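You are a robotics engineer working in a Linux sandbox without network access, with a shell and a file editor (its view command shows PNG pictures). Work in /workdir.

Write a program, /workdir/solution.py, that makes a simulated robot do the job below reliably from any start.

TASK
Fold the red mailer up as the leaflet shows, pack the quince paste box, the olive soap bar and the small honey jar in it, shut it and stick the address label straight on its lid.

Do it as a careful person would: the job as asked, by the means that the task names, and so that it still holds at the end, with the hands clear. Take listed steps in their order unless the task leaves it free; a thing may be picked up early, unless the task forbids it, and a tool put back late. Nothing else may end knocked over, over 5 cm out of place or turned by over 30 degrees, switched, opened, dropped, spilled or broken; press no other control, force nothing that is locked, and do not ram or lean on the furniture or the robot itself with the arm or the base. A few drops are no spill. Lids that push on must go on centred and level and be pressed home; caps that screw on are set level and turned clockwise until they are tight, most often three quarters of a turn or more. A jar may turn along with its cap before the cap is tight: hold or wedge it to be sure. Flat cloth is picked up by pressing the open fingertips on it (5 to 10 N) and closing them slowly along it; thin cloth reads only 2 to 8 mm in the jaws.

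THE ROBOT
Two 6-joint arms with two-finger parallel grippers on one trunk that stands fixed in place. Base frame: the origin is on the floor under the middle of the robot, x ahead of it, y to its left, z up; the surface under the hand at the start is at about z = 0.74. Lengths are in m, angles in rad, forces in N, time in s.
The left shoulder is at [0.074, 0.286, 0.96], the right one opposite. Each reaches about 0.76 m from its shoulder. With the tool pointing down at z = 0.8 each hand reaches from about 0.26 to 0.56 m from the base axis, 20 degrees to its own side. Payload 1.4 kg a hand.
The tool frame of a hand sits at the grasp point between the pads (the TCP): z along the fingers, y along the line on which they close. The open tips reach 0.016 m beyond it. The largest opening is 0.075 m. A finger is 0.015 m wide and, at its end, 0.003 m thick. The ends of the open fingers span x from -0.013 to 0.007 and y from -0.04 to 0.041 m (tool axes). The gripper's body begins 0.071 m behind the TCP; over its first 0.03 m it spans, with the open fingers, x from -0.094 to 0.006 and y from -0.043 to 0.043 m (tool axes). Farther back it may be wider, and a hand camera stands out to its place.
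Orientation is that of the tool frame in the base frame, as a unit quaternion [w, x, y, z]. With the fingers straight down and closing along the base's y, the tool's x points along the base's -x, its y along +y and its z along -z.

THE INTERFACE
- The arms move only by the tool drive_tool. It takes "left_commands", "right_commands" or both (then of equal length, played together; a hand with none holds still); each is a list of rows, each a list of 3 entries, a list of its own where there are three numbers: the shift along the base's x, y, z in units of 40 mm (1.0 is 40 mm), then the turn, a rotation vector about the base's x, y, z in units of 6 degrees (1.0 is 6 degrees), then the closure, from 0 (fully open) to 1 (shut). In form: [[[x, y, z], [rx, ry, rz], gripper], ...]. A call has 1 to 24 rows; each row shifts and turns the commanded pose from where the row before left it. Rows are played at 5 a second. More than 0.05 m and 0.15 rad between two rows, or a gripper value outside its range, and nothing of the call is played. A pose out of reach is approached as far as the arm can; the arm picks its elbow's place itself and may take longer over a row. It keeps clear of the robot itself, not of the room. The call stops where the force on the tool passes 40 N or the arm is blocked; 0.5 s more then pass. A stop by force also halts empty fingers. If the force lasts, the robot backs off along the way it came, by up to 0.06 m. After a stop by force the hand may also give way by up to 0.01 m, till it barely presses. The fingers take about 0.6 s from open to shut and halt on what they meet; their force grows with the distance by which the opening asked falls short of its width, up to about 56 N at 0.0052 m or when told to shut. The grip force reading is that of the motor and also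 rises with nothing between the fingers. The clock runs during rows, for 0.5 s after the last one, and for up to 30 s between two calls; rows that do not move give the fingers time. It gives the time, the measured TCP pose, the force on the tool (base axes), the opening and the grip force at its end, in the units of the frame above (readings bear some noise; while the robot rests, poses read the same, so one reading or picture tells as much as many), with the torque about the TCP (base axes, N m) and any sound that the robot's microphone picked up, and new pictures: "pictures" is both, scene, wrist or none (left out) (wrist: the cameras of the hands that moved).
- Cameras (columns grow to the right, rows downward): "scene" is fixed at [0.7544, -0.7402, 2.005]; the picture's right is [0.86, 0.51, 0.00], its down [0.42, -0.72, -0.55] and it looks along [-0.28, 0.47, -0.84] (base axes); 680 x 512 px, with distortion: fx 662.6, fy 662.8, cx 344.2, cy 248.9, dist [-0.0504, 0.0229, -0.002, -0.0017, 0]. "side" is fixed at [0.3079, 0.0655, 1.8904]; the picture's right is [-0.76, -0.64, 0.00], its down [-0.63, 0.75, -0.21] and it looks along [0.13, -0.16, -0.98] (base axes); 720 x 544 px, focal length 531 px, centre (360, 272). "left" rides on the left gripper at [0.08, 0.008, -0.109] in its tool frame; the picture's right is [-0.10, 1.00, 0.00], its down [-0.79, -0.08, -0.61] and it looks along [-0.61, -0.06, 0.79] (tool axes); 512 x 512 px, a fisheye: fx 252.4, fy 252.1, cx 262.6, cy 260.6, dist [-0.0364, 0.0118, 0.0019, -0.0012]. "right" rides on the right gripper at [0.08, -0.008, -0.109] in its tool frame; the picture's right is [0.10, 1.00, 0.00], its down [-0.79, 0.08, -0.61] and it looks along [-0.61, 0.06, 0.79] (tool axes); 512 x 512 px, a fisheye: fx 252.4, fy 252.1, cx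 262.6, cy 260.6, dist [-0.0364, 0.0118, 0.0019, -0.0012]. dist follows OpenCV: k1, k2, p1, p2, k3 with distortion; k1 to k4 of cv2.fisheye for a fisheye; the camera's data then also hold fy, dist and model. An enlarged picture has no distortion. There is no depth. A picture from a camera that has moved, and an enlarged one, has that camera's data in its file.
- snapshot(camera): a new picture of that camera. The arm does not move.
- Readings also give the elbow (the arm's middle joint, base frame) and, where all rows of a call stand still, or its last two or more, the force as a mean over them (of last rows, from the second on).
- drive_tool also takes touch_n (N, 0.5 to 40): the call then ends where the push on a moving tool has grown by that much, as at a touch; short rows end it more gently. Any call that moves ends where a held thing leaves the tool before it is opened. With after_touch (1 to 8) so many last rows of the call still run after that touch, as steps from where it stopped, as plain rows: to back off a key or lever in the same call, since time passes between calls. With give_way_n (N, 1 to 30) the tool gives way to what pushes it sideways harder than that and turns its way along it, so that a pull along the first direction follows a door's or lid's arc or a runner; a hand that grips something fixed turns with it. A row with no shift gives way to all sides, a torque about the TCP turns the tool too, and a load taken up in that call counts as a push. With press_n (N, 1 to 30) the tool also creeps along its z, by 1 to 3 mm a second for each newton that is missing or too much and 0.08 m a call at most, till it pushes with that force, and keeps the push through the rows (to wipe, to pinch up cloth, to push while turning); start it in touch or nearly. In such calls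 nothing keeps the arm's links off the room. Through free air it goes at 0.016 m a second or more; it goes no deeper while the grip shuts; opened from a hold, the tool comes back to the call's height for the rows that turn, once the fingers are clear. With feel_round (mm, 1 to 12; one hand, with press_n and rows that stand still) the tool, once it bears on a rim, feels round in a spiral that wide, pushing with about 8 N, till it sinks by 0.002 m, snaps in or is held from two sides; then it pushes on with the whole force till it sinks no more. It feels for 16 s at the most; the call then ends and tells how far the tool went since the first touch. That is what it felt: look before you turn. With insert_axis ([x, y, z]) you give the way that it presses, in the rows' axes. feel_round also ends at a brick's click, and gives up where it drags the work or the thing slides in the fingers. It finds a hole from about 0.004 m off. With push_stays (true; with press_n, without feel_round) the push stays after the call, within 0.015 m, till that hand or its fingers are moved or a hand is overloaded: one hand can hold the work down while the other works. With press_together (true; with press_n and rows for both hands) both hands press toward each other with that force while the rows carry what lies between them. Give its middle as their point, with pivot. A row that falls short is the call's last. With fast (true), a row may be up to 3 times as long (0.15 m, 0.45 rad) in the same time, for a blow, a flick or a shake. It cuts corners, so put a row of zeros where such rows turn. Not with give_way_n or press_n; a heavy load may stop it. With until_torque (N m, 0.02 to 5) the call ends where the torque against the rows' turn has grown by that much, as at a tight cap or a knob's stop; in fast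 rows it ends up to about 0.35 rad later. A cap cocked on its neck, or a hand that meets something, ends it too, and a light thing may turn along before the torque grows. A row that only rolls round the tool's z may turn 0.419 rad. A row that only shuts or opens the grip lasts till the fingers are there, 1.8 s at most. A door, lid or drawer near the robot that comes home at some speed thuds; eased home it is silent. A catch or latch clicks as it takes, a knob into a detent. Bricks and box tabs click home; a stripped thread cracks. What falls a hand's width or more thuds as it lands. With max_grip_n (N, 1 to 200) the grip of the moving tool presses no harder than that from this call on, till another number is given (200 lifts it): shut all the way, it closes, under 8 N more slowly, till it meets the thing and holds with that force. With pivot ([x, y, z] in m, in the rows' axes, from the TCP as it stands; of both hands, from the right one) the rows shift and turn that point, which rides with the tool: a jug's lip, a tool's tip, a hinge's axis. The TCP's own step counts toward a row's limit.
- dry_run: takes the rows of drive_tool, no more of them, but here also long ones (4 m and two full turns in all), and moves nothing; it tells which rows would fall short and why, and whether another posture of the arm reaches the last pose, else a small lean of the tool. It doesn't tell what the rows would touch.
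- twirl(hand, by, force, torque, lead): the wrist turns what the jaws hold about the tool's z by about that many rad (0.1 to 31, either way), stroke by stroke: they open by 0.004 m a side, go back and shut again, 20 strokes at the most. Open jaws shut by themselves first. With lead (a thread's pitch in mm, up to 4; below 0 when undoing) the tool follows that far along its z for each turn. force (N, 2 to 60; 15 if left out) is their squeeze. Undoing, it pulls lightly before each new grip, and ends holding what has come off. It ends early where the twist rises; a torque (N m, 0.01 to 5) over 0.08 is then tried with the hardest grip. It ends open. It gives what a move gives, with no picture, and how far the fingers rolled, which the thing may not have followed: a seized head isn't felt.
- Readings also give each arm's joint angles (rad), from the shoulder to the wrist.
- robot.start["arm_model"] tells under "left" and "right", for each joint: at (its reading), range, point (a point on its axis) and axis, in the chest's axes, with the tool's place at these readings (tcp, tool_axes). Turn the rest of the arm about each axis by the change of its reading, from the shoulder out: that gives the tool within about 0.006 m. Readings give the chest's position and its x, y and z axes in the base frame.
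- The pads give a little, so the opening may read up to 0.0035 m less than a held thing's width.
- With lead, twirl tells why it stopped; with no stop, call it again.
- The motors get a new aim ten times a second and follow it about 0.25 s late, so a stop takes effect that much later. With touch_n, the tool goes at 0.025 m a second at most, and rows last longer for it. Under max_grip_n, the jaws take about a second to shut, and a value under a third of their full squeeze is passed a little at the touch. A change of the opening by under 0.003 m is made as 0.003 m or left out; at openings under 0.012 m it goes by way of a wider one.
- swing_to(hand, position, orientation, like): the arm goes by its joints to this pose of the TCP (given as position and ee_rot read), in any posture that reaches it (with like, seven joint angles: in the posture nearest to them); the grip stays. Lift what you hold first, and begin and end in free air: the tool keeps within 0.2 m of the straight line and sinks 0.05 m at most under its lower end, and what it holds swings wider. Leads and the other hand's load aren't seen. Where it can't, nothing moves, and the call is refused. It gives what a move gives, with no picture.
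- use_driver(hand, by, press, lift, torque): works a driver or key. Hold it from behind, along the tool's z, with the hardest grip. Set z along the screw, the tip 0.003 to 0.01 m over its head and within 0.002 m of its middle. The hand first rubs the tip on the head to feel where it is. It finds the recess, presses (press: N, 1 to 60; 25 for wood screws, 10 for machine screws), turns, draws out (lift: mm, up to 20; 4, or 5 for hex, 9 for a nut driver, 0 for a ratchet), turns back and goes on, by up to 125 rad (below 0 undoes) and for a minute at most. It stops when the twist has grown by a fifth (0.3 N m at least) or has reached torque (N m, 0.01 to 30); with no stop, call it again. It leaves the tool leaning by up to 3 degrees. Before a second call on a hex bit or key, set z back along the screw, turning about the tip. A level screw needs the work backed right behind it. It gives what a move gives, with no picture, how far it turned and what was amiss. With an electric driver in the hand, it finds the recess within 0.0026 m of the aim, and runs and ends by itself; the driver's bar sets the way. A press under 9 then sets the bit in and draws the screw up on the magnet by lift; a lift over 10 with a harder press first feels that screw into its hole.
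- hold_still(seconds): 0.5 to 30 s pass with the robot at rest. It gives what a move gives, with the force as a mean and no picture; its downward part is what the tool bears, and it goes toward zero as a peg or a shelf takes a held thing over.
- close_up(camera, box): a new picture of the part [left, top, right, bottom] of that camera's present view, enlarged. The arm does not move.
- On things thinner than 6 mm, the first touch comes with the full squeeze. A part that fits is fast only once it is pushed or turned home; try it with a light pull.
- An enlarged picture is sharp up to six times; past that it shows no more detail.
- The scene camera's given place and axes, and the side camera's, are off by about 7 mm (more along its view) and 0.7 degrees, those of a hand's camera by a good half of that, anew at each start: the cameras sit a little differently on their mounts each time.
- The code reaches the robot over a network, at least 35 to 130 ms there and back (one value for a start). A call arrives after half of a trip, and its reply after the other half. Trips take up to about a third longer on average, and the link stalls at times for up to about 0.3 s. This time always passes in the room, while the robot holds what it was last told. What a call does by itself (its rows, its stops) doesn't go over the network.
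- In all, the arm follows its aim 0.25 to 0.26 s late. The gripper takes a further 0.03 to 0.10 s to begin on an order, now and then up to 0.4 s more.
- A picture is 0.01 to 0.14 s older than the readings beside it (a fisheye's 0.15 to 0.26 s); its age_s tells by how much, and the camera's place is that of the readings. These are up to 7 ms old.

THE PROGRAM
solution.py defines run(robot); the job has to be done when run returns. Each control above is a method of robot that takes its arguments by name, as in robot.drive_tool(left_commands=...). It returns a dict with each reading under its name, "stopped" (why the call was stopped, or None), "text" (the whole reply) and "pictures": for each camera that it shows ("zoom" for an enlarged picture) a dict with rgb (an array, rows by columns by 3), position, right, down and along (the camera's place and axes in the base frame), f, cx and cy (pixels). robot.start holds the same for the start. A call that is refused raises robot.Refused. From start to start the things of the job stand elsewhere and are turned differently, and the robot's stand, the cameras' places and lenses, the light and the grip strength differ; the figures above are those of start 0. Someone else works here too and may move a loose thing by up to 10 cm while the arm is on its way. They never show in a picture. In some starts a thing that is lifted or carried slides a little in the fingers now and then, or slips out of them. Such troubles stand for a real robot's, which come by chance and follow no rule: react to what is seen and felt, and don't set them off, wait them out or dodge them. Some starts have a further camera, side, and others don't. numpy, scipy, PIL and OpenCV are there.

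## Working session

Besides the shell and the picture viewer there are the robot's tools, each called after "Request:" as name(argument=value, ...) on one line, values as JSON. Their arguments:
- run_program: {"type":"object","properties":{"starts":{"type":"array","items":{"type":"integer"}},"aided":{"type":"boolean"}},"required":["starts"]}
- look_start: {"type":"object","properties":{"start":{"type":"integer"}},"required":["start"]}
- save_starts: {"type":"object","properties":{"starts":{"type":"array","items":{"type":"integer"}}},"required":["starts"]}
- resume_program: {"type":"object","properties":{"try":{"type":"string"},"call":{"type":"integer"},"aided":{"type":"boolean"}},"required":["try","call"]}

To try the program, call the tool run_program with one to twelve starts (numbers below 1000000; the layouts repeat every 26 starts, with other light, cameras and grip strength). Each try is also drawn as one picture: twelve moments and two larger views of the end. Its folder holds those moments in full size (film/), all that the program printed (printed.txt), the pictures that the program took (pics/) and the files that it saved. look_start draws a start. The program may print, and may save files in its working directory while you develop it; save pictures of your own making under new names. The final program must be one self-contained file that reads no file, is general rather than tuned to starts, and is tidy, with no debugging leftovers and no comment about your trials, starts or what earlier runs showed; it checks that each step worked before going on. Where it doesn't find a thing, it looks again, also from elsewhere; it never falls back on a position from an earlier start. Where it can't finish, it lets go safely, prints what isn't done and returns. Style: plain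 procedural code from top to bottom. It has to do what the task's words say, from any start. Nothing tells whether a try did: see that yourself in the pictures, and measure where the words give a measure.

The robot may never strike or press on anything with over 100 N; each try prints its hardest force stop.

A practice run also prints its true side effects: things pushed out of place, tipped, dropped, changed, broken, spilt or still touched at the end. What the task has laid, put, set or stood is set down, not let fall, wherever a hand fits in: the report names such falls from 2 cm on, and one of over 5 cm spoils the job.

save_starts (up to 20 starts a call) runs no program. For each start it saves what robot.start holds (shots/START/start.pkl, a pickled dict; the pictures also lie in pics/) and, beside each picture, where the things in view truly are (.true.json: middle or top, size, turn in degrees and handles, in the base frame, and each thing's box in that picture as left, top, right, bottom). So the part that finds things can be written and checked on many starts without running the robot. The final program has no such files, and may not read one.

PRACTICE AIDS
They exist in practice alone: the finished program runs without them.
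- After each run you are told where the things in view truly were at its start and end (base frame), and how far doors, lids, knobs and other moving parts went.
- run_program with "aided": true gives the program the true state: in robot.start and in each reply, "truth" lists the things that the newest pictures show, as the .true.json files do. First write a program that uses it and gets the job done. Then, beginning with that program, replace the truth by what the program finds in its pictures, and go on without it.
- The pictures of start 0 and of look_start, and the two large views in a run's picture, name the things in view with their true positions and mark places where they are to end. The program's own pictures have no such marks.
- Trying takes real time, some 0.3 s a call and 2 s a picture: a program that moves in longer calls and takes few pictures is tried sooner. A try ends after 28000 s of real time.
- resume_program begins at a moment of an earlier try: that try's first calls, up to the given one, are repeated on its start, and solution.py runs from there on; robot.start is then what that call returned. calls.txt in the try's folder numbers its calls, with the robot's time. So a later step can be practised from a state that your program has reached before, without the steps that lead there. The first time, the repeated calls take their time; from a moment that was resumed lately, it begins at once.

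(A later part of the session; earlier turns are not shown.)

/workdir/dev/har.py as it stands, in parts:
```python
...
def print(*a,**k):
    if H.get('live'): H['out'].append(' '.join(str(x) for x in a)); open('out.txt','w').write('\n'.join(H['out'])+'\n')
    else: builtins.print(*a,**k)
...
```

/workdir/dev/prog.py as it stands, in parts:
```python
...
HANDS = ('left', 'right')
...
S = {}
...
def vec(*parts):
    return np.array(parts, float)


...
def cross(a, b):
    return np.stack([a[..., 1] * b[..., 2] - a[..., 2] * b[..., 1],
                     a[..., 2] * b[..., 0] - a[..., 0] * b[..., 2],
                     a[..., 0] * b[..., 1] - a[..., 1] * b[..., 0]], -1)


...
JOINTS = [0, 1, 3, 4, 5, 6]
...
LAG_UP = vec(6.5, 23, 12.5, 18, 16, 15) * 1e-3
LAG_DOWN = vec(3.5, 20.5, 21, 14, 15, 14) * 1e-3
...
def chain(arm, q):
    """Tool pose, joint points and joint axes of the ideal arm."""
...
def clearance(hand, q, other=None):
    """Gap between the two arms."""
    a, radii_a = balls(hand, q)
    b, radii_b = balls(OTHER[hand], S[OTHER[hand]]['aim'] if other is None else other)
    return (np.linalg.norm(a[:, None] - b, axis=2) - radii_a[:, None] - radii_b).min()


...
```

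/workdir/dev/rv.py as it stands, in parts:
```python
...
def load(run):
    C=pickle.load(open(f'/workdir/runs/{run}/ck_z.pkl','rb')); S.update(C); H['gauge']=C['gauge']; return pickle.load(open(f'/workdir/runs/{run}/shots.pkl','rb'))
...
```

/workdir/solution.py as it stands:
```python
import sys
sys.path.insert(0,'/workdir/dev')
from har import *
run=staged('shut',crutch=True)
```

```bash
cd /workdir; ls runs/079_start12; grep -n "^16[67]\b" runs/079_start12/calls.txt | cut -c1-300; grep "call 167" runs/079_start12/out.txt; cat runs/079_start12/printed.txt | tail -5 | cut -c1-300; for s in 0 6; do echo == $s; grep -v "stops so far" runs/079_start$s/out.txt | grep -v found | cut -c1-150 | sed -n '3,70p'; done
```

```text
calls.txt
ck_cal.pkl
ck_clear.pkl
ck_z.pkl
film
film.png
log.pkl
out.txt
pics
printed.txt
shots.pkl
solution.py
166:166 337.3 s drive_tool
167:167 338.7 s drive_tool
  !! call 167 press_on:1063 stopped in row 5 (left hand): the force on the tool passed its limit at 40 N (the readings are from after the 
  ~~ call 167 press_on:1063 stops so far: 3, the hardest at 40 N
Trouble('the blank does not come to lie ready')
== 0
106 clear_the_table n447 0.96 e(1 1 0.0)  [453 -154 24] 
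== ck clear call 107 t=199.8 real=213
114 move_blank n460 0.97 e(-1 1 -0.1)  [442 -62 21] 
122 move_blank n444 0.97 e(-1 -1 0.8)  [423 -13 19] 
132 move_blank n447 0.97 e(0 1 0.3)  [418 -20 15] 
142 move_blank n444 0.94 e(-0 0 0.6)  [414 -24 11] 
152 move_blank n450 0.96 e(-0 0 0.7)  [411 -28 8] 
162 move_blank n448 0.96 e(-0 0 0.9)  [409 -30 6] 
172 move_blank n453 0.96 e(0 1 0.9)  [406 -33 4] 
180 move_blank n452 0.95 e(-1 0 0.6)  [405 -13 4] 
  !! call 203 lift_edge:1253 stopped in row 5 (left hand): the held thing left the tool; the commanded pose is now the measured one
208 raise_back_wall/bend_tuck_and_front n450 0.95 e(-0 -1 0.1)  [404 -21 4] F=12 tk=18
229 raise_back_wall n451 0.94 e(-0 -2 -0.1)  [405 -21 4] B=96 lb=-43 lid=-7 tk=13
249 raise_front_wall n508 0.95 e(-0 1 0.3)  [407 -17 6] F=95 lf=-44
== ck walls call 250 t=479.6 real=558
265 carry n571 0.97 e(0 0 0.5)  [466 39 -90] F=88 rf=-44 rb=-43
279 bend_inner_wall n576 0.96 e(1 1 0.9)  [466 30 -90] LI=17
293 bend_inner_wall n554 0.97 e(0 0 0.7)  [467 33 -90] RI=15
298 fold_ears/hold_base n250 0.94 e(1 0 0.5)  [467 33 -90] B=85
311 fold_ears n249 0.91 e(2 0 0.1) rf+75 [479 41 -83] F=94 rf=17
   crutch
319 fold_ears n255 0.92 e(2 1 0.3)  [479 41 -83] F=86 rf=92
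328 fold_ears n263 0.91 e(2 1 0.0)  [479 41 -83] B=82
334 fold_ears/hold_base n519 0.89 e(-0 1 0.3)  [479 41 -83] rb=88
339 fold_ears/hold_base n182 0.81 e(-0 0 0.5)  [479 41 -83] 
352 fold_ears n179 0.77 e(1 0 1.1)  [480 41 -84] B=78 lf=92
== ck ears call 353 t=694.1 real=818
  !! call 367 lock_side:1521 stopped in row 3 (right hand): the force on the tool passed its limit at 40 N (the readings are from after the
  back_off lock_sides
377 lock_sides n412 0.78 e(0 1 0.3) lf-25 lb-41 LO+58 LT-40 LI-51 [471 40 -78] lf=90 lb=85 LO=51 LT=27 LI=62
   crutch
382 fold_side/hold_base n212 0.96 e(-0 -0 1.0)  [471 40 -78] B=80
410 fold_side n516 0.90 e(0 0 0.4) LT+31 LI-34 [472 38 -78] LT=32 LI=72
   crutch
  File "/workdir/dev/har.py", line 99, in <lambda>
    STAGES=[('cal',lambda:P.calibrate(9))]+[(k,lambda f=f:getattr(P,f)()) for k,f in dict(clear='clear_the_table',walls='raise_walls',ears='turn_in_ea
                                                          ~~~~~~~~~~~~^^
  File "/workdir/dev/prog.py", line 1777, in lock_sides
    persist(f'the {hand} wall does not lock', lambda: hand in S['locked'], fold_side, hand, tries=2)
    ~~~~~~~^^^^^^^^^^^^^^^^^^^^^^^^^^^^^^^^^^^^^^^^^^^^^^^^^^^^^^^^^^^^^^^^^^^^^^^^^^^^^^^^^^^^^^^^^
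  File "/workdir/dev/prog.py", line 1170, in persist
    raise Trouble(what)
 Trouble('the left wall does not lock')
== ck z call 411 t=813.6 real=970
== 6
110 clear_the_table n483 0.98 e(-1 1 -0.1)  [380 -51 -84] 
== ck clear call 111 t=218.8 real=240
118 move_blank n490 0.96 e(-2 1 0.6)  [353 31 -85] 
128 move_blank n470 0.96 e(-1 -0 0.1)  [355 1 -53] 
138 move_blank n444 0.95 e(-1 -0 0.1)  [380 -9 -5] 
146 move_blank n460 0.96 e(-1 0 0.1)  [396 -4 -5] 
  !! call 153 lift_edge:1245 stopped in row 4 (right hand): the force on the tool passed its limit at 40 N (the readings are from after the
  back_off raise_walls/raise_back_wall
163 raise_back_wall n461 0.95 e(-1 1 -0.0)  [396 -4 -5] 
  !! call 173 lift_edge:1252 stopped in row 2 (right hand): the held thing left the tool; the commanded pose is now the measured one
  edge missed
191 raise_back_wall/bend_tuck_and_front n452 0.96 e(-1 -0 -0.4)  [392 -14 -6] F=12
  !! call 201 lift_edge:1252 stopped in row 1 (left hand): the held thing left the tool; the commanded pose is now the measured one
207 raise_back_wall/bend_tuck_and_front n459 0.97 e(-1 -1 -0.0)  [391 -11 -6] tk=12
228 raise_back_wall n465 0.97 e(-1 -1 -0.3)  [391 -11 -6] B=96 lb=-42 lid=-6
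248 raise_front_wall n545 0.95 e(-1 0 -0.3)  [394 -8 -4] F=96 lf=-44 rf=-44
== ck walls call 249 t=476.7 real=554
265 carry n566 0.96 e(0 0 0.5)  [466 37 -91] F=90 rb=-42
  !! call 272 lift_edge:1245 stopped in row 3 (left hand): the force on the tool passed its limit at 40 N (the readings are from after the 
  back_off turn_in_ears
281 turn_in_ears n574 0.97 e(-0 -0 0.5) LO-4 [466 37 -91] 
297 bend_inner_wall n574 0.97 e(-1 -0 0.6)  [467 30 -91] LI=16
313 bend_inner_wall n563 0.96 e(-1 -0 0.5)  [468 33 -91] 
318 fold_ears/hold_base n248 0.95 e(-2 0 0.4) LT+4 [468 33 -91] B=84
331 fold_ears n236 0.91 e(0 -0 0.4) rf+97 LT+4 [486 44 -80] rf=-5
   crutch
339 fold_ears n246 0.96 e(1 -0 0.2)  [486 44 -80] F=84 rf=94
348 fold_ears n133 0.86 e(5 1 0.2)  [492 50 -75] 
354 fold_ears/hold_base n394 0.83 e(1 0 0.5) rb+13 [493 50 -75] rb=70
   crutch
359 fold_ears/hold_base n152 0.76 e(-1 -1 0.1) RI+4 [493 50 -75] RI=15
372 fold_ears n173 0.85 e(1 0 0.5) RI+4 [499 47 -78] F=80 lf=96
381 fold_ears n183 0.87 e(2 1 0.8) B+4 [498 47 -78] B=77 lb=87
== ck ears call 382 t=748.4 real=870
  !! call 397 lock_side:1521 left hand out of reach, approached as far as the arm can: row 2 (row 2: the arm would meet the other arm; short by 0.024 
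  !! call 400 back_off:1155 left hand out of reach, approached as far as the arm can: row 1 (row 1: the arm would meet the other arm; short by 0.024 m
  File "/workdir/dev/prog.py", line 286, in move
    return follow({hand: [way_point(p, R, grip, push, at)]}, **options)
  File "/workdir/dev/prog.py", line 282, in follow
    return send(orders, grips, **options)
  File "/workdir/dev/prog.py", line 232, in send
    raise Balked('the arm was held up')
 Balked('the arm was held up')
== ck z call 401 t=781.4 real=919
```

```bash
cd /workdir; python3 dev/lg.py 079_start0 353 410 F,B,LO,LT,LI,lf,lb,box | cut -c1-150
```

```text
353 stow r(57 -5 3)e(5 -7 -6)w0 F=84 B=78 lf=92 box=480 41 -84
354 roll_side l(-251 -3 49)e(0 -5 -3)w0 LI=17
355 roll_side l(-240 -6 11)e(3 -7 -2)w0 
356 roll_side l(-220 -0 6)e(-0 -3 -0)w0 
357 roll_side l(-118 2 114)e(6 -1 5)w0 LO=66 LT=9 LI=30
358 roll_side l(-144 -1 82)e(2 -2 -1)w64 lb=85 LO=70 LT=6 LI=26 box=481 41 -84
359 roll_side l(-106 -3 75)e(2 -6 -8)w64 lb=89 LO=89 LI=24
360 roll_side l(-83 1 75)e(1 -5 -6)w64 lf=105 lb=96 LO=92 LT=14 LI=37
361 roll_side l(-79 2 68)e(-1 -5 -5)w61 lf=104 LT=27 LI=45
362 roll_side l(-76 3 57)e(-1 -5 -5)w55 lf=101 lb=95 LO=91 LT=47 LI=50
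363 roll_side l(-77 2 49)e(1 -5 -2)w45 lf=94 LO=90 LT=57 LI=62
364 roll_side l(-82 3 47)e(4 -5 8)w30 B=79 lf=98 lb=94 LO=91 LT=51 LI=88
365 roll_side l(-86 2 45)e(8 -5 18)w21 lf=92 lb=91 LO=90 LT=45 LI=107
366 lock_side l(-82 -1 5)e(1 -4 -2)w34 r(55 -0 7)e(2 -4 -2)w0 B=80 lf=91 lb=89 LO=89 LI=110
367 lock_side l(-86 1 7)e(8 -2 -2)w23 r(50 0 10)e(-1 -2 0)w0 lf=90 lb=90 LO=90 LT=48 LI=118 box=482 39 -83
368 back_off l(-80 0 9)e(-0 2 1)w38 r(56 0 10)e(1 0 -0)w0 lb=89 LO=89 LT=44 LI=107 box=482 45 -84
369 back_off l(-77 -8 60)e(3 3 -2)w38 r(59 3 13)e(-0 2 3)w0 LO=88 LT=39 LI=99 box=474 48 -78
370 back_off r(53 8 13)e(-0 2 3)w0 box=471 40 -78
371 back_off 
372 back_off r(47 -22 62)e(1 0 -3)w0 lb=85
373 back_off LT=27 LI=62
374 stow LO=51
375 observe 
378 stow 
379 hold_base r(63 -18 111)e(2 -5 -4)w0 
380 hold_base r(56 -8 3)e(3 -10 -6)w0 
381 observe 
383 stow 
384 roll_side l(-250 -6 47)e(0 -6 -5)w0 
385 roll_side l(-239 -6 11)e(4 -6 -3)w0 
386 roll_side l(-219 -0 4)e(0 -2 -2)w0 
387 roll_side l(-115 3 116)e(9 1 7)w0 
388 roll_side l(-142 -1 82)e(3 -3 -2)w64 
389 roll_side l(-108 -4 72)e(-0 -7 -10)w64 LO=63
390 roll_side l(-85 2 71)e(-2 -5 -12)w64 lb=89 LO=87
391 roll_side l(-83 0 63)e(-7 -6 -15)w61 lb=88 LO=81 LT=28 LI=64
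392 roll_side l(-78 -1 57)e(-8 -8 -14)w54 lb=89 LO=86 LT=32 LI=73
393 roll_side l(-77 -1 50)e(-6 -10 -11)w43 B=81 lf=91 lb=90 LO=90 LT=36 LI=86
394 roll_side l(-81 1 45)e(-3 -11 -3)w31 lf=94 lb=92 LO=91 LT=42 LI=98
395 roll_side l(-86 2 40)e(1 -11 3)w19 lf=92 lb=91 LT=46 LI=113
396 lock_side l(-84 -6 5)e(-1 -8 -2)w35 r(56 -1 7)e(3 -4 -2)w0 lf=90 lb=89 LO=89 LT=47 LI=111
397 lock_side l(-94 -5 7)e(1 -6 -1)w9 r(54 -3 6)e(3 -5 -3)w0 B=82 lb=90 LO=90 LT=57 LI=122 box=472 38 -78
398 lock_side l(-93 -1 19)e(2 -3 -7)w16 LT=52 LI=121
399 lock_side l(-95 -2 20)e(0 -3 -7)w8 LT=56 LI=123 box=473 38 -78
400 lock_side l(-96 -6 17)e(-1 -7 -10)w9 LT=60 LI=120 box=472 38 -78
401 lock_side l(-93 -0 24)e(2 -2 -3)w26 LT=51 LI=116
402 lock_side l(-94 1 78)e(-0 -4 -5)w0 lb=85 LO=61 LT=33 LI=73
403 lock_side l(-93 -1 67)e(1 -6 -4)w0 B=83 lb=88 LO=62 LT=34 LI=82
404 lock_side l(-89 5 114)e(4 0 -1)w0 lb=85 LT=32 LI=72
405 lock_side l(-203 -26 132)e(-2 3 0)w0 
406 let_go_of_ l(-200 -27 131)e(1 1 0)w0 r(172 -18 131)e(2 -2 -4)w0 LO=52
407 stow 
408 observe 
```

```bash
cd /workdir; cat src/b_vision.py
```

```text
# ---------------------------------------------------------------- the mailer's shape
# The mailer's frame has x to its right and y toward its lid. Its state is x, y, yaw and the angle of every crease.

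def both_sides(half):
    return half + [(-x, y) for x, y in half[::-1]]


def panel_table():
    """For each panel its parent, a point of its crease, the way out from there and its outline (mm, lying flat)."""
    table = {'base': ('base', (0, 0), (0, 1), both_sides([(98.3, -61.5), (98.3, 61.5)])),
             'front': ('base', (0, -61.5), (0, -1), both_sides([(95.3, -124.4), (95.3, -61.5)])),
             'back': ('base', (0, 61.5), (0, 1), both_sides([(95.3, 61.5), (95.3, 124.6)])),
             'lid': ('back', (0, 124.6), (0, 1), both_sides([(87.3, 124.6), (87.3, 244.3)])),
             'tuck': ('lid', (0, 244.3), (0, 1), both_sides([(82, 244.3), (82, 280), (76.1, 294.1), (62, 300)]))}
    ear = [(95.3, 66), (147.5, 66), (151.5, 70), (151.5, 106.5), (127.6, 119.7), (95.3, 122)]
    wing = [(87.3, 127), (96, 128.8), (116, 142.7), (130, 160.3), (140.3, 177.5), (140.3, 218.2), (87.3, 237)]
    parts = {'front ear': ('front', 95.3, [(x, -y) for x, y in ear]), 'back ear': ('back', 95.3, ear),
             'wing': ('lid', 87.3, wing),
             'outer': ('base', 98.3, [(98.3, -62.4), (161.3, -62.4), (161.3, 62.4), (98.3, 62.4)]),
             'top': ('outer', 161.3, [(161.3, -58.4), (168, -58.4), (168, 58.4), (161.3, 58.4)]),
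             'inner': ('top', 168, [(168, -58.4), (228.3, -55), (228.3, 55), (168, 58.4)])}
    for side, sign in OUT.items():
        for name, (parent, crease, outline) in parts.items():
            table[f'{side} {name}'] = (f'{side} {parent}' if parent in parts else parent, (sign * crease, 0), (sign, 0),
                                       [(sign * x, y) for x, y in outline])
    return table


def along_outline(outline, step, inset=0.0):
    """Points along a convex outline, and the outward normal at each."""
    points, normals = [], []
    for a, b in zip(outline, np.roll(outline, -1, 0)):
        length = np.linalg.norm(b - a)
        normal = cross(unit(b - a), Z)
        for s in np.arange(inset, length - inset, step):
            points.append(a + s * (b - a) / length)
            normals.append(normal * np.sign(normal @ (a - outline.mean(0))))
    return np.array(points).reshape(-1, 3), np.array(normals).reshape(-1, 3)


def within(panel, points):
    """How far flat points lie inside a panel."""
    corners, normals = SIDES[panel]
    return ((corners * normals).sum(1) - points @ normals.T).min(-1)


def edge_table():
    """Points on the panels' edges: their panel, place, outward normal, and whether the card is cut there."""
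    parts = [along_outline(outline, 0.006, 0.004) for outline in OUTLINE]
    owner = np.concatenate([[i] * len(part[0]) for i, part in enumerate(parts)])
    points, normals = (np.vstack(column) for column in zip(*parts))
    cut = np.all([within(i, points + 0.0007 * normals) < 0 for i in range(len(NAMES))], 0)
    x, y = np.abs(points[:, 0]) / MM, points[:, 1] / MM
    plain = ~((x > 225) & (np.abs(np.abs(y) - 32.5) < 13)) & ~((x < 13) & (y < -120))
    return owner[plain], points[plain], normals[plain], cut[plain]


PANELS = panel_table()
NAMES = list(PANELS)
SLOT = {name: 2 + i for i, name in enumerate(NAMES) if i}
PARENT = [NAMES.index(panel[0]) for panel in PANELS.values()]
CREASE = [vec(*panel[1], 1.5) * MM for panel in PANELS.values()]
CREASE_AXIS = [cross(vec(*panel[2], 0), Z) for panel in PANELS.values()]
OUTLINE = [np.array([(x, y, 1.5) for x, y in panel[3]]) * MM for panel in PANELS.values()]
SIDES = [along_outline(outline, 1.0) for outline in OUTLINE]
RIM = [along_outline(outline, 0.03)[0] for outline in OUTLINE]
EDGES = edge_table()


def panel_frames(state):
    R, t = [about(Z, state[2])], [vec(state[0], state[1], TABLE)]
    for i in range(1, len(NAMES)):
        fold = about(CREASE_AXIS[i], state[2 + i])
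        t.append(t[PARENT[i]] + R[PARENT[i]] @ (CREASE[i] - fold @ CREASE[i]))
        R.append(R[PARENT[i]] @ fold)
    return np.array(R), np.array(t)


def mailer_outlines(state):
    return [rim @ R.T + t for rim, R, t in zip(RIM, *panel_frames(state))]


# ---------------------------------------------------------------- pictures

def project(view, points):
    """Pixels at which a view shows points of the base frame."""
    x, y, z = np.moveaxis((points - view['p']) @ view['R'], -1, 0)
    k = view['dist']
    if view['fisheye']:
        r = np.hypot(x, y) + 1e-12
        t = np.minimum(np.arctan2(r, z), 1.5)
        scale = t * (1 + t ** 2 * (k[0] + t ** 2 * (k[1] + t ** 2 * (k[2] + t ** 2 * k[3])))) / r
        a, b = x * scale, y * scale
    else:
        a, b = x / np.maximum(z, 0.05), y / np.maximum(z, 0.05)
        r2 = np.minimum(a * a + b * b, 1.5)
        scale = 1 + r2 * (k[0] + r2 * (k[1] + r2 * k[4]))
        a, b = (a * scale + 2 * k[2] * a * b + k[3] * (r2 + 2 * a * a),
                b * scale + k[2] * (r2 + 2 * b * b) + 2 * k[3] * a * b)
    return np.stack([view['f'] * a + view['cx'], view['fy'] * b + view['cy']], -1)


def sample(image, pixels, outside=0.0):
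    return map_coordinates(image, [pixels[..., 1], pixels[..., 0]], order=1, cval=outside)


def new_view(picture):
    """A picture with its camera, and what in it is red card and what may hide the card."""
    rgb = cv2.GaussianBlur(picture['rgb'].astype('f4'), (0, 0), 0.6)
    light = rgb.mean(-1)
    red = (rgb[..., 0] - 2 * rgb[..., 1] + rgb[..., 2]) / (3 * light + 30)
    grey = np.ptp(rgb, axis=-1) < 0.33 * rgb.max(-1) + 3
    card = np.where(grey, -0.15, np.clip((red - 0.21) / 0.08, -1, 1)).astype('f4')
    return dict(rgb=rgb, red=red, hand=(grey & (light < 100)).astype('f4'), card=card,
                p=np.array(picture['position']), R=nearest_rotation(np.array([picture[k] for k in ('right', 'down', 'along')]).T),
                f=picture['f'], fy=picture.get('fy', picture['f']), cx=picture['cx'], cy=picture['cy'],
                dist=picture.get('dist', np.zeros(5)), fisheye=picture.get('model') == 'fisheye')


def camera_pose(view, errors):
    """Where a hand camera really was, given the errors of its arm and of its mount."""
    p, R = true_chain(S[view['arm']], view['q'], view['way'], errors)[:2]
    return p + R @ (view['mount'][0] + errors[12:15]), R @ turn(errors[15:18]) @ view['mount'][1]


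def photograph(camera):
    view = new_view(S['robot'].snapshot(camera=camera)['pictures'][camera])
    if camera in HANDS:
        p, R = chain(S[camera], joints(camera))[:2]
        view.update(arm=camera, q=joints(camera), way=S[camera]['way'].copy(), mount=(R.T @ (view['p'] - p), R.T @ view['R']))
        view['p'], view['R'] = camera_pose(view, S[camera]['errors'])
    return view


def cover(view, outlines, layer):
    """Sum of a layer of the picture over what the outlines cover."""
    pixels = np.round(project(view, np.vstack(outlines)) * 16).astype(np.int32)
    mask = np.zeros(layer.shape, np.uint8)
    for polygon in np.split(pixels, np.cumsum([len(outline) for outline in outlines])[:-1]):
        cv2.fillPoly(mask, [polygon], 1, shift=4)
    return cv2.mean(layer, mask)[0] * cv2.countNonZero(mask)


def climb(score, start, steps, rounds=4):
    """Pattern search for the best score; the steps halve each round."""
    best, value = np.array(start, float), score(np.array(start, float))
    for size in 0.5 ** np.arange(rounds):
        for _ in range(12):
            before = value
            for step in np.diag(steps)[np.nonzero(steps)] * size:
                for trial in best + step, best - step:
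                    new = score(trial)
                    if new > value:
                        best, value = trial, new
                        break
            if value == before:
                break
    return best, value


def outline_score(views):
    return lambda state: sum(cover(view, mailer_outlines(state), view['card']) for view in views)


def strikes(eye, points, frames, skip):
    """The least share of the way from the eye to each point at which the line of sight meets a panel."""
    least = np.full(len(points), np.inf)
    for i, (R, t) in enumerate(zip(*frames)):
        start, ray = (eye - t) @ R, (points - eye) @ R
        for level in 0.0003, 0.0027:
            share = (level - start[2]) / (ray[:, 2] + 1e-12)
            met = (within(i, start + share[:, None] * ray) > 0) & (share > 0) & (skip != i)
            least = np.where(met, np.minimum(least, share), least)
    return least


def seen_edges(view, frames):
    """Points where this view has to show red card ending: their panel, place and the way out of the red."""
    owner, points, normals, cut = EDGES
    R, t = frames[0][owner], frames[1][owner]
    points, normals = np.einsum('nij,nj->ni', R, points) + t, np.einsum('nij,nj->ni', R, normals)
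    ray = points - view['p']
    pixel = np.linalg.norm(ray, axis=1, keepdims=True) / view['f']
    ray = ray / (pixel * view['f'])
    facing = -(ray * R[:, :, 2]).sum(1, keepdims=True)
    out = cross(cross(normals, R[:, :, 2]), ray)
    out *= np.sign((out * normals).sum(1, keepdims=True)) / np.linalg.norm(out, axis=1, keepdims=True)
    points = points + 0.0015 * np.where(cut[:, None], np.sign(facing) * R[:, :, 2], out)
    free = np.isinf(strikes(view['p'], points + 2 * pixel * out, frames, owner))
    rim = cut & (-(ray * normals).sum(1) * 0.003 > 1.1 * pixel[:, 0])
    rim &= strikes(view['p'], points + 0.7 * pixel * out, frames, owner) > 0.995
    keep = (free | rim) & (np.abs(facing[:, 0]) > 0.12)
    return owner[keep], points[keep], out[keep]


def find_edges(view, layer, points, out, span):
    """Looks across predicted edges for the drop of a layer: offsets in pixels, their gradients, and what was found."""
    at = project(view, points)
    slopes = np.stack([project(view, points + 1e-4 * axis) - at for axis in np.eye(3)], -1) / 1e-4
    tangent = np.einsum('nij,nj->ni', slopes, cross(out, points - view['p']))
    normal = tangent[:, ::-1] * (1, -1) / np.linalg.norm(tangent, axis=1, keepdims=True)
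    normal *= np.sign(np.einsum('ni,nij,nj->n', normal, slopes, out))[:, None]
    steps = np.arange(-span - 2.5, span + 2.6, 0.5)
    line = at[:, None] + steps[:, None] * normal[:, None]
    level, hidden = sample(layer, line), sample(view['hand'], line, 1.0)
    drop = (level[:, 2:-6] - level[:, 6:-2]) * (level[:, 2:-6] > 0.2)
    merit = np.minimum(drop, 0.25) * np.exp(-0.5 * (steps[4:-4] / span) ** 2) + 0.3 * drop
    i, k = np.arange(len(at)), 1 + merit[:, 1:-1].argmax(1)
    for _ in range(2):
        k = np.clip(k + (drop[i, k + 1] > drop[i, k]) - (drop[i, k - 1] > drop[i, k]).astype(int), 1, drop.shape[1] - 2)
    before, peak, after = drop[i, k - 1], drop[i, k], drop[i, k + 1]
    offset = steps[k + 4] + np.clip(0.25 * (before - after) / np.minimum(before - 2 * peak + after, -1e-6), -0.5, 0.5)
    shown = sample(view['hand'], at[:, None] + vec(-1.5, 2.5)[:, None] * normal[:, None], 1.0).max(1) < 0.5
    return offset, np.einsum('ni,nij->nj', normal, slopes), (peak > 0.05) & (hidden[i, k + 8] < 0.5), shown


def fit_mailer(views, state, spread, spans=(8, 5, 3, 2, 2), slack=(0.001, 0.005)):
    """Fits the mailer's state, and the cameras' poses within their slack, to the edges of the red card."""
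    spread = np.r_[spread, np.tile(np.repeat(slack, 3), len(views))]
    change, size = np.zeros(len(spread)), len(state)
    for span in spans:
        now = state + change[:size]
        frames = R, t = panel_frames(now)
        rows, offsets, found, shown, owners, moved = [], [], [], [], [], []
        for n, view in enumerate(views):
            own = slice(size + 6 * n, size + 6 * n + 6)
            view = {**view, 'p': view['p'] + change[own][:3], 'R': turn(change[own][3:]) @ view['R']}
            owner, points, out = seen_edges(view, frames)
            offset, slope, good, clear = find_edges(view, view['red'], points, out, span)
            J = np.zeros((len(points), len(spread)))
            J[:, :2], J[:, 2] = slope[:, :2], np.radians(cross(points - t[0], slope)[:, 2])
            J[:, own] = -np.hstack([slope, cross(points - view['p'], slope)])
            carrier = owner.copy()
            for i in range(len(NAMES) - 1, 0, -1):
                J[:, 2 + i] = (carrier == i) * np.radians(cross(points - R[i] @ CREASE[i] - t[i], slope) @ R[i] @ CREASE_AXIS[i])
                carrier[carrier == i] = PARENT[i]
            for store, item in zip((rows, offsets, found, shown, owners, moved), (J, offset, good, clear, owner, view)):
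                store.append(item)
        J, offset, found, shown, owner = (np.concatenate(part) for part in (rows, offsets, found, shown, owners))
        J, scale, step = J * spread, max(0.6, span / 4), np.zeros(len(spread))
        for _ in range(5):
            weight = 0.25 * found / (scale ** 2 + (offset - J @ step) ** 2)
            information = J.T @ (J * weight[:, None]) + np.eye(len(spread))
            step = np.linalg.solve(information, J.T @ (weight * offset) - change / (spread + 1e-12))
        change += step * spread
    fits = found & (np.abs(offset - J @ step) < 1.2)
    return dict(state=state + change[:size], views=moved, fitting=int(fits.sum()), share=fits.sum() / max(1, (fits | shown).sum()),
                doubt=np.linalg.inv(information) * np.outer(spread, spread),
                panels={name: (int(fits[owner == i].sum()), int((fits | shown)[owner == i].sum())) for i, name in enumerate(NAMES)})


def search_blank(views):
    """The flat blank's state from its outline, wherever on the table it lies."""
    score, flat = outline_score(views), np.zeros(len(NAMES) - 1)
    places = [vec(x, y) for x in np.arange(0.26, 0.7, 0.07) for y in np.arange(-0.35, 0.4, 0.07)]
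    blot = lambda c: [vec(*c, TABLE) + 0.13 * vec(*heading(a), 0) for a in range(0, 360, 30)]
    middle = max(places, key=lambda c: sum(cover(view, [np.array(blot(c))], view['card']) for view in views))
    steps = np.r_[0.03, 0.03, 8, flat]
    starts = [climb(score, np.r_[middle - 0.055 * heading(yaw + 90), yaw, flat], steps, 1) for yaw in range(0, 360, 20)]
    starts.sort(key=lambda start: -start[1])
    return max((climb(score, start[0], steps / 2) for start in starts[:3]), key=lambda result: result[1])[0]


# ---------------------------------------------------------------- finding the goods and the label
# A thing's place is x, y and the bearing of its long side. A tint is log(red / green) and log(green / blue), less the table's.

QUINCE, SOAP, JAR, LABEL = 'quince paste box', 'olive soap bar', 'small honey jar', 'address label'
THINGS = {QUINCE: dict(hand='left', size=(70, 45), levels=(0, 6, 12, 18), tint=(0.08, 0.26)),
          SOAP: dict(hand='left', size=(65, 42), levels=(0, 6, 12, 18), tint=(-0.35, 0.02)),
          JAR: dict(hand='right', size=(41, 41), levels=(32, 38), tint=(-0.12, 0.26)),
          LABEL: dict(hand='right', size=(85, 60), levels=(75,), tint=(-0.3, -0.35))}
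TINTS = [(0, 0), (0.7, -0.25), (-0.3, -0.35)]


def oblong(length, breadth):
    corners = np.array([(1, 1, 0), (0, 1, 0), (-1, 1, 0), (-1, 0, 0), (-1, -1, 0), (0, -1, 0), (1, -1, 0), (1, 0, 0)])
    return corners * vec(length, breadth, 0) / 2


def circle(radius):
    return np.array([radius * vec(*heading(a), 0) for a in range(0, 360, 20)])


def footprint(name, place, grown=0.0):
    length, breadth = (np.array(THINGS[name]['size']) + 2 * grown) * MM
    outline = circle(length / 2) if name == JAR else oblong(length, breadth)
    return outline @ about(Z, place[2]).T + vec(place[0], place[1], TABLE)


def likeness(view, name, near):
    """For each pixel how much it looks like this thing, from -1 to 1; print on it is filled in."""
    logs = np.log(view['rgb'] + 6)
    tint, light = logs[..., :2] - logs[..., 1:], view['rgb'].mean(-1)
    ground = np.stack(np.meshgrid(np.arange(0.34, 0.68, 0.015), np.arange(-0.5, 0.5, 0.015), TABLE), -1).reshape(-1, 3)
    pixels = project(view, ground[np.argsort(np.linalg.norm(ground - near, axis=1))])
    pixels = pixels[sample(view['card'], pixels) < -0.9][:400]
    if len(pixels) < 20:
        return -np.ones_like(light)
    tint = tint - [np.median(sample(tint[..., i], pixels)) for i in (0, 1)]
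    own = THINGS[name]['tint']
    others = np.min([np.linalg.norm(tint - other, axis=-1) for other in TINTS if other != own], 0)
    layer = np.clip((others - np.linalg.norm(tint - own, axis=-1)) / 0.12, -1, 1)
    if name == LABEL:
        layer = np.minimum(layer, np.clip((light / np.median(sample(light, pixels)) - 1.1) / 0.4, -1, 1))
    size = 2 * int(0.005 * view['f'] / np.linalg.norm(near - view['p'])) + 1
    return cv2.morphologyEx(layer.astype('f4'), cv2.MORPH_CLOSE, cv2.getStructuringElement(cv2.MORPH_ELLIPSE, (size, size)))


def seek(view, name, near, radius, floor=0.0):
    """The place of a thing within a radius of a point, or None if this view does not show it there."""
    levels = (np.array(THINGS[name]['levels']) + floor) * MM
    near = vec(near[0], near[1], TABLE + levels[-1])
    layer = likeness(view, name, near)
    steps = np.arange(-radius - 0.06, radius + 0.06, 0.004)
    grid = near + np.stack(np.meshgrid(steps, steps, 0), -1)[:, :, 0]
    plan = sample(layer, project(view, grid), -1.0)
    size = THINGS[name]['size'][1] // 10 * 2 + 1
    contrast = cv2.blur(plan, (size, size)) - cv2.blur(plan, (3 * size, 3 * size))
    contrast[(np.linalg.norm(grid - near, axis=-1) > radius) | (grid[..., 0] > 0.76) | (grid[..., 0] < 0.17)] = -9
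    solid = lambda place, grown=0.0: [footprint(name, place, grown) + level * Z for level in levels]
    score, ones = lambda place: cover(view, solid(place), layer), np.ones_like(layer)
    for _ in range(3):
        peak = grid[np.unravel_index(contrast.argmax(), contrast.shape)]
        starts = [vec(*peak[:2], yaw) for yaw in ((0,) if name == JAR else (0, 45, 90, 135))]
        place, value = max((climb(score, start, vec(0.006, 0.006, 12 * (name != JAR)), 5) for start in starts),
                           key=lambda result: result[1])
        area, wide = cover(view, solid(place), ones), solid(place, 14)
        around = (cover(view, wide, layer) - value) / max(1, cover(view, wide, ones) - area)
        if area > 80 and value > 0.55 * area and around < -0.25:
            return vec(*place[:2], wrap(place[2], 180))
        contrast[np.linalg.norm(grid - peak, axis=-1) < 0.04] = -9
    return None


def sharpen(view, layer, outline_of, start, steps):
    """Fits a flat outline to the border of a layer, to a fraction of a pixel. Returns it with its contrast."""
    def contrast(values):
        points, normals = outline_of(values)
        gap = 1.2 * np.linalg.norm(points - view['p'], axis=1, keepdims=True) / view['f'] * normals
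        return (sample(layer, project(view, points - gap)) - sample(layer, project(view, points + gap))).mean() / 2
    return climb(contrast, start, steps, 5)
```

```bash
cd /workdir; sed -n 1,60p dev/geom.py; cat > dev/o3.py <<'E'
import sys,pickle; sys.path.insert(0,'/workdir/dev')
from har import *
for run,a,b in ('079_start0',363,368),('079_start0',395,401),('079_start6',394,398):
    C=pickle.load(open(f'/workdir/runs/{run}/ck_z.pkl','rb')); S.update(C)
    print(run,[(l[0],round(1000*clearance('left',np.array(l[5])[JOINTS],np.array(l[6])[JOINTS]))) for l in pickle.load(open(f'/workdir/runs/{run}/log.pkl','rb')) if a<=l[0]<=b])
E
python3 dev/o3.py; grep "call 367" runs/079_start0/out.txt | head -1;  grep "call 397" runs/079_start6/out.txt | head -1
```

```text
"""offline: hand cloud against box panels (box frame, mm)"""
import numpy as np, cv2
from core import *
from scipy.spatial import ConvexHull
def mir(p): return [(-x,y) for x,y in p]
EAR=[(95,66),(147.5,66),(151.5,70),(151.5,106.5),(127.6,119.7),(95,122)]
WING=[(87,127),(96,128.8),(116,142.7),(130,160.3),(140.3,177.5),(140.3,218.2),(87,237)]
# name: parent, hinge point, outward dir, polygon (flat coords)
PAN={'base':(None,None,None,[(-98.3,-61.5),(98.3,-61.5),(98.3,61.5),(-98.3,61.5)]),
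 'F':('base',(0,-61.5),(0,-1),[(-95,-61.5),(95,-61.5),(95,-124.4),(-95,-124.4)]),
 'B':('base',(0,61.5),(0,1),[(-95,61.5),(95,61.5),(95,124.6),(-95,124.6)]),
 'lid':('B',(0,124.6),(0,1),[(-87.5,124.6),(87.5,124.6),(87.5,244.3),(-87.5,244.3)]),
 'tk':('lid',(0,244.3),(0,1),[(-82,244.3),(82,244.3),(82,280),(76,294),(62,300),(-62,300),(-76,294),(-82,280)])}
for s,a,A in((1,'r','R'),(-1,'l','L')):
    m=lambda P,e=1:[(s*x,e*y) for x,y in P]
    PAN[a+'f']=('F',(s*95,0),(s,0),m(EAR,-1)); PAN[a+'b']=('B',(s*95,0),(s,0),m(EAR)); PAN[a+'w']=('lid',(s*87,0),(s,0),m(WING))
    PAN[A+'O']=('base',(s*98.3,0),(s,0),m([(98.3,-62.4),(161.3,-62.4),(161.3,62.4),(98.3,62.4)]))
    PAN[A+'T']=(A+'O',(s*161.3,0),(s,0),m([(161.3,-58.4),(168,-58.4),(168,58.4),(161.3,58.4)]))
    PAN[A+'I']=(A+'T',(s*168,0),(s,0),m([(168,-58.4),(228.3,-55),(231.5,-43),(231.5,43),(228.3,55),(168,58.4)]))
def frames(ang):
    T={'base':(np.eye(3),np.zeros(3))}
    for k,(par,h,u,_) in PAN.items():
        if par:
            R0,t0=T[par]; r=about(np.cross([*u,0],Z),ang.get(k,0)); h=vec(*h,1.5); T[k]=R0@r,t0+R0@(h-r@h)
    return T
def hull_cloud(V,step=2.0):
    V=np.array(V,float); H=ConvexHull(V); P=[]
    for a,b,c in V[H.simplices]:
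        n=int(max(np.linalg.norm(a-b),np.linalg.norm(a-c),np.linalg.norm(b-c))/step)+1
        i,j=np.mgrid[:n+1,:n+1].reshape(2,-1); k=i+j<=n; P.append(a+np.outer(i[k]/n,b-a)+np.outer(j[k]/n,c-a))
    P=np.vstack(P); return P[np.unique((P/step*1.5).round().astype(int),axis=0,return_index=True)[1]]
SEC=[(14,-9,6,3),(8,-9,6,4.5),(-40,-60,6,15),(-55,-97,6,20),(-71,-100,6,22)]
sec=lambda z,a,b,t:[(x,y,z) for x in(a,b) for y in(0,t)]
FING=np.vstack([hull_cloud(sec(*SEC[i])+sec(*SEC[i+1]),1.5 if i<2 else 3) for i in range(4)])
BODY=np.vstack([hull_cloud([(x,y,z) for x in(-94,6) for y in(-43,43) for z in(-71,-101)],4),hull_cloud([(x,y,z) for x in(-75,-13) for y in(-31,31) for z in(-101,-190)],6),
   hull_cloud([(x,y,z) for x in(62,100) for y in(-22,22) for z in(-100,-140)],5),hull_cloud([(x,y,z) for x in(-13,80) for y in(-8,8) for z in(-140,-150)],6)])
def cloud(w=0): return np.vstack([FING+[0,w/2,0],FING*[1,-1,1]-[0,w/2,0],BODY])
def pdist(P,k,T):
    R,t=T[k]; q=(P-t)@R; poly=np.array(PAN[k][3],float); c=poly.mean(0); d=np.full(len(q),-1e9)
    for a,b in zip(poly,np.roll(poly,-1,0)):
        n=unit([b[1]-a[1],a[0]-b[0]]); n=n*np.sign(n@(a-c)); d=np.maximum(d,(q[:,:2]-a)@n)
    e=abs(q[:,2]-1.5)-1.5
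    return np.where((d<0)&(e<0),np.maximum(d,e),np.hypot(np.maximum(d,0),np.maximum(e,0))),q
def placed(wp,w=None):
    """way point (base frame = box frame at identity) -> cloud in mm"""
    w=75*(1-wp['grip']) if w is None else w; C=cloud(w); return (C-wp['at']*1000)@wp['R'].T+(wp['p']-[0,0,TABLE])*1000,C
def near(wp,ang,lim=8,skip=()):
    P,C=placed(wp); T=frames(ang); out=[]
    for k in PAN:
        if k in skip: continue
        d,q=pdist(P,k,T); i=d.argmin()
        if d[i]<lim: out.append(f'{k}:{d[i]:.0f}@{C[i].round().astype(int).tolist()}'.replace(' ',''))
    if P[:,2].min()<lim: out.append(f'table:{P[:,2].min():.0f}')
    return ' '.join(out)
def between(a,b,t):
    R=turn(t*turn_of(b['R']@a['R'].T))@a['R']; pa=a['p']+a['R']@(b['at']-a['at'])
    return dict(p=pa+t*(b['p']-pa),R=R,at=b['at'],grip=a['grip']+t*(b['grip']-a['grip']))
def draw(items,out,views=((0,0),(90,0),(0,90)),K=1.3,c=(60,20,70),size=330):
    rows=[]
    for wps,ang in items:
079_start0 [(363, 43), (364, 37), (365, 38), (366, 14), (367, 14), (368, 14)]
079_start0 [(395, 31), (396, 16), (397, 18), (398, 15), (399, 17), (400, 19), (401, 17)]
079_start6 [(394, 14), (395, -5), (396, -6), (397, -5)]
  !! call 367 lock_side:1521 stopped in row 3 (right hand): the force on the tool passed its limit at 40 N (the readings are from after the
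  !! call 397 lock_side:1521 left hand out of reach, approached as far as the arm can: row 2 (row 2: the arm would meet the other arm; short by 0.024 m and 0.035 rad)
```

```bash
cd /workdir; cat > dev/o4.py <<'E'
import sys,pickle; sys.path.insert(0,'/workdir/dev')
from har import *
np.set_printoptions(precision=1,suppress=True,linewidth=220)
for n in 0,2,6,9,12,16:
    run=f'079_start{n}'; S.update(pickle.load(open(f'/workdir/runs/{run}/ck_z.pkl','rb')))
    sh=pickle.load(open(f'/workdir/runs/{run}/shots.pkl','rb'))
    for h in HANDS:
        D=[(s['arm']['sent']-s['meta']['q'],s['arm']['way'],s['meta']['q']) for s in sh if s['camera']==h]
        lag,w,q=(np.array(c) for c in zip(*D)); s=f'{n} {h[0]} n{len(D)} '
        for j in range(6):
            up,dn=w[:,j]>.99,w[:,j]<-.99
            s+=f'| {1000*lag[up,j].mean():.0f}~{1000*lag[up,j].std():.0f} {-1000*lag[dn,j].mean():.0f}~{1000*lag[dn,j].std():.0f} '
        print(s)
print(LAG_UP*1000,LAG_DOWN*1000)
E
python3 dev/o4.py 2>/dev/null
```

```text
0 l n38 | 5~3 3~4 | 17~5 15~9 | 13~4 16~7 | 15~5 15~6 | 18~2 11~5 | 12~3 12~4 
0 r n35 | 7~3 7~2 | 20~7 14~7 | 13~4 22~10 | 16~5 11~8 | 16~4 12~6 | 18~3 14~4 
2 l n30 | 5~6 8~4 | 21~6 9~11 | 8~6 19~11 | 14~7 14~5 | 22~6 15~4 | 20~3 15~4 
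2 r n27 | 6~7 12~8 | 18~8 10~6 | 14~7 25~11 | 20~5 15~6 | 17~3 13~7 | 16~6 16~5 
6 l n36 | 3~3 6~4 | 19~6 18~12 | 12~6 21~9 | 20~6 18~4 | 12~5 13~4 | 15~2 16~2 
6 r n32 | 4~3 8~2 | 18~4 -11~64 | 17~4 46~98 | 44~69 15~4 | 14~4 14~5 | 11~2 13~3 
9 l n28 | 8~5 9~4 | 18~6 9~11 | 18~2 23~10 | 19~6 18~7 | 20~4 10~3 | 19~2 10~4 
9 r n28 | 4~5 5~4 | 15~8 12~6 | 18~3 15~9 | 9~7 19~7 | 19~4 13~5 | 11~5 14~4 
12 l n30 | 4~4 9~5 | 19~5 13~8 | 10~3 23~4 | 21~7 16~6 | 17~6 13~5 | 12~3 15~4 
12 r n26 | 8~4 3~5 | 13~5 17~7 | 14~3 15~7 | 12~7 16~5 | 13~6 14~7 | 21~5 16~3 
16 l n32 | 6~4 2~7 | 16~7 11~12 | 19~5 18~12 | 13~8 15~7 | 16~3 14~4 | 12~3 11~5 
16 r n26 | 5~5 3~4 | 22~6 12~7 | 16~5 21~9 | 13~7 15~7 | 13~3 13~5 | 14~3 13~4 
[ 6.5 23.  12.5 18.  16.  15. ] [ 3.5 20.5 21.  14.  15.  14. ]
```

```bash
cd /workdir; cat > dev/o4.py <<'E'
import sys,pickle; sys.path.insert(0,'/workdir/dev')
from har import *
np.set_printoptions(precision=1,suppress=True,linewidth=220)
rows=[]
for k,n in enumerate((0,2,6,9,12,16)):
    run=f'079_start{n}'; S.update(pickle.load(open(f'/workdir/runs/{run}/ck_z.pkl','rb')))
    sh=pickle.load(open(f'/workdir/runs/{run}/shots.pkl','rb'))
    for s in sh:
        h=s['camera']
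        if h in HANDS:
            q=s['meta']['q']; p,R,pts,ax=chain(S[h],q); lag=s['arm']['sent']-q
            g=(ax*cross(p+R@vec(-.044,0,-.1)-pts,-9*Z)).sum(1)
            g2=(ax*cross(pts[3]-pts,-9*Z)).sum(1); g3=(ax*cross(pts[2]-pts,-9*Z)).sum(1)
            if np.abs(lag).max()<.07: rows.append((2*k+(h=='right'),lag,s['arm']['way'],g,g2,g3,q,s['tag']))
A,lag,w,g,g2,g3,q,tag=(np.array(c) for c in zip(*rows)); one=np.eye(12)[A]
def fit(F,y):
    F=np.column_stack(F); c=np.linalg.lstsq(F,y,rcond=None)[0]; return c*1000,(y-F@c).std()*1000*np.sqrt(len(y)/(len(y)-F.shape[1]))
for j in range(6):
    m=np.abs(w[:,j])>.99; y=lag[m,j]; W=w[m,j]; G=g[m,j]; O=one[m]
    print('joint',j,m.sum(),'g range',G.min().round(1),G.max().round(1))
    for name,F in dict(w=[W,W*0+1],g=[W,W*0+1,G,W*abs(G)],g23=[W,W*0+1,G,W*abs(G),g2[m,j],g3[m,j]],per=[O*W[:,None],O],perg=[O*W[:,None],O*G[:,None],W*0+1,W*abs(G)],cpl=[w[m],W*0+1,G,W*abs(G)]).items():
        c,r=fit(F,y); print('   ',name,f'{r:.1f}',c if len(c)<10 else '')
E
python3 dev/o4.py 2>/dev/null
```

```text
joint 0 363 g range 0.0 0.0
    w 5.0 [ 5.8 -0.4]
    g 5.0 [ 5.8 -0.4  0.   0. ]
    g23 5.0 [ 5.8 -0.4  0.   0.   0.   0. ]
    per 4.7 
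    perg 5.0 
    cpl 4.9 [ 6.1 -0.4 -0.1  0.5  0.1  0.9 -0.1  0.   0. ]
joint 1 351 g range 1.5 4.7
    w 8.4 [15.4  2.6]
    g 7.1 [-8.9  9.  -3.1  8.4]
    g23 7.0 [ -8.3 -17.9  -7.2   8.3  17.4 -14.5]
    per 8.2 
    perg 6.9 
    cpl 6.3 [-0.5 -7.5 -2.2  2.2 -0.5 -0.1 10.5 -4.   8.2]
joint 2 357 g range 1.7 3.2
    w 9.0 [16.8 -2.9]
    g 9.0 [11.1 -3.4  0.3  2.2]
    g23 9.0 [10.8  1.   0.6  2.2 -2.5  0. ]
    per 8.7 
    perg 8.7 
    cpl 9.0 [ 0.5 -1.2 10.9 -0.4  0.6 -0.3  3.4 -2.5  2.1]
joint 3 356 g range -0.3 1.0
    w 6.8 [15.5  0. ]
    g 6.7 [12.   0.7 -0.9  7.1]
    g23 6.7 [ 12.6 -18.1  -1.3   5.7   0.   -8.6]
    per 6.5 
    perg 6.4 
    cpl 6.6 [-1.1  1.4 -0.8 11.8 -0.5  0.2 -0.7  1.6  7.5]
joint 4 295 g range -0.4 0.5
    w 5.1 [14.3  1.5]
    g 3.8 [11.6  1.1 -9.9 18.7]
    g23 3.7 [   11.7     2.1    -9.6    18.7 -4031.5   380.3]
    per 4.9 
    perg 3.6 
    cpl 3.7 [ 1.4 -0.4  0.5  0.4 10.7  1.   1.  -8.4 17.8]
joint 5 345 g range -0.0 0.0
    w 4.6 [14.2  0.6]
    g 4.6 [  13.9    0.5   79.6 3178.2]
    g23 4.6 [  13.8    0.6 -259.7 2694.3    0.3    0.5]
    per 4.0 
    perg 4.1 
    cpl 4.6 [   0.1   -0.6   -0.2   -0.1    0.    13.9    0.4 -430.3 3027.3]
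```

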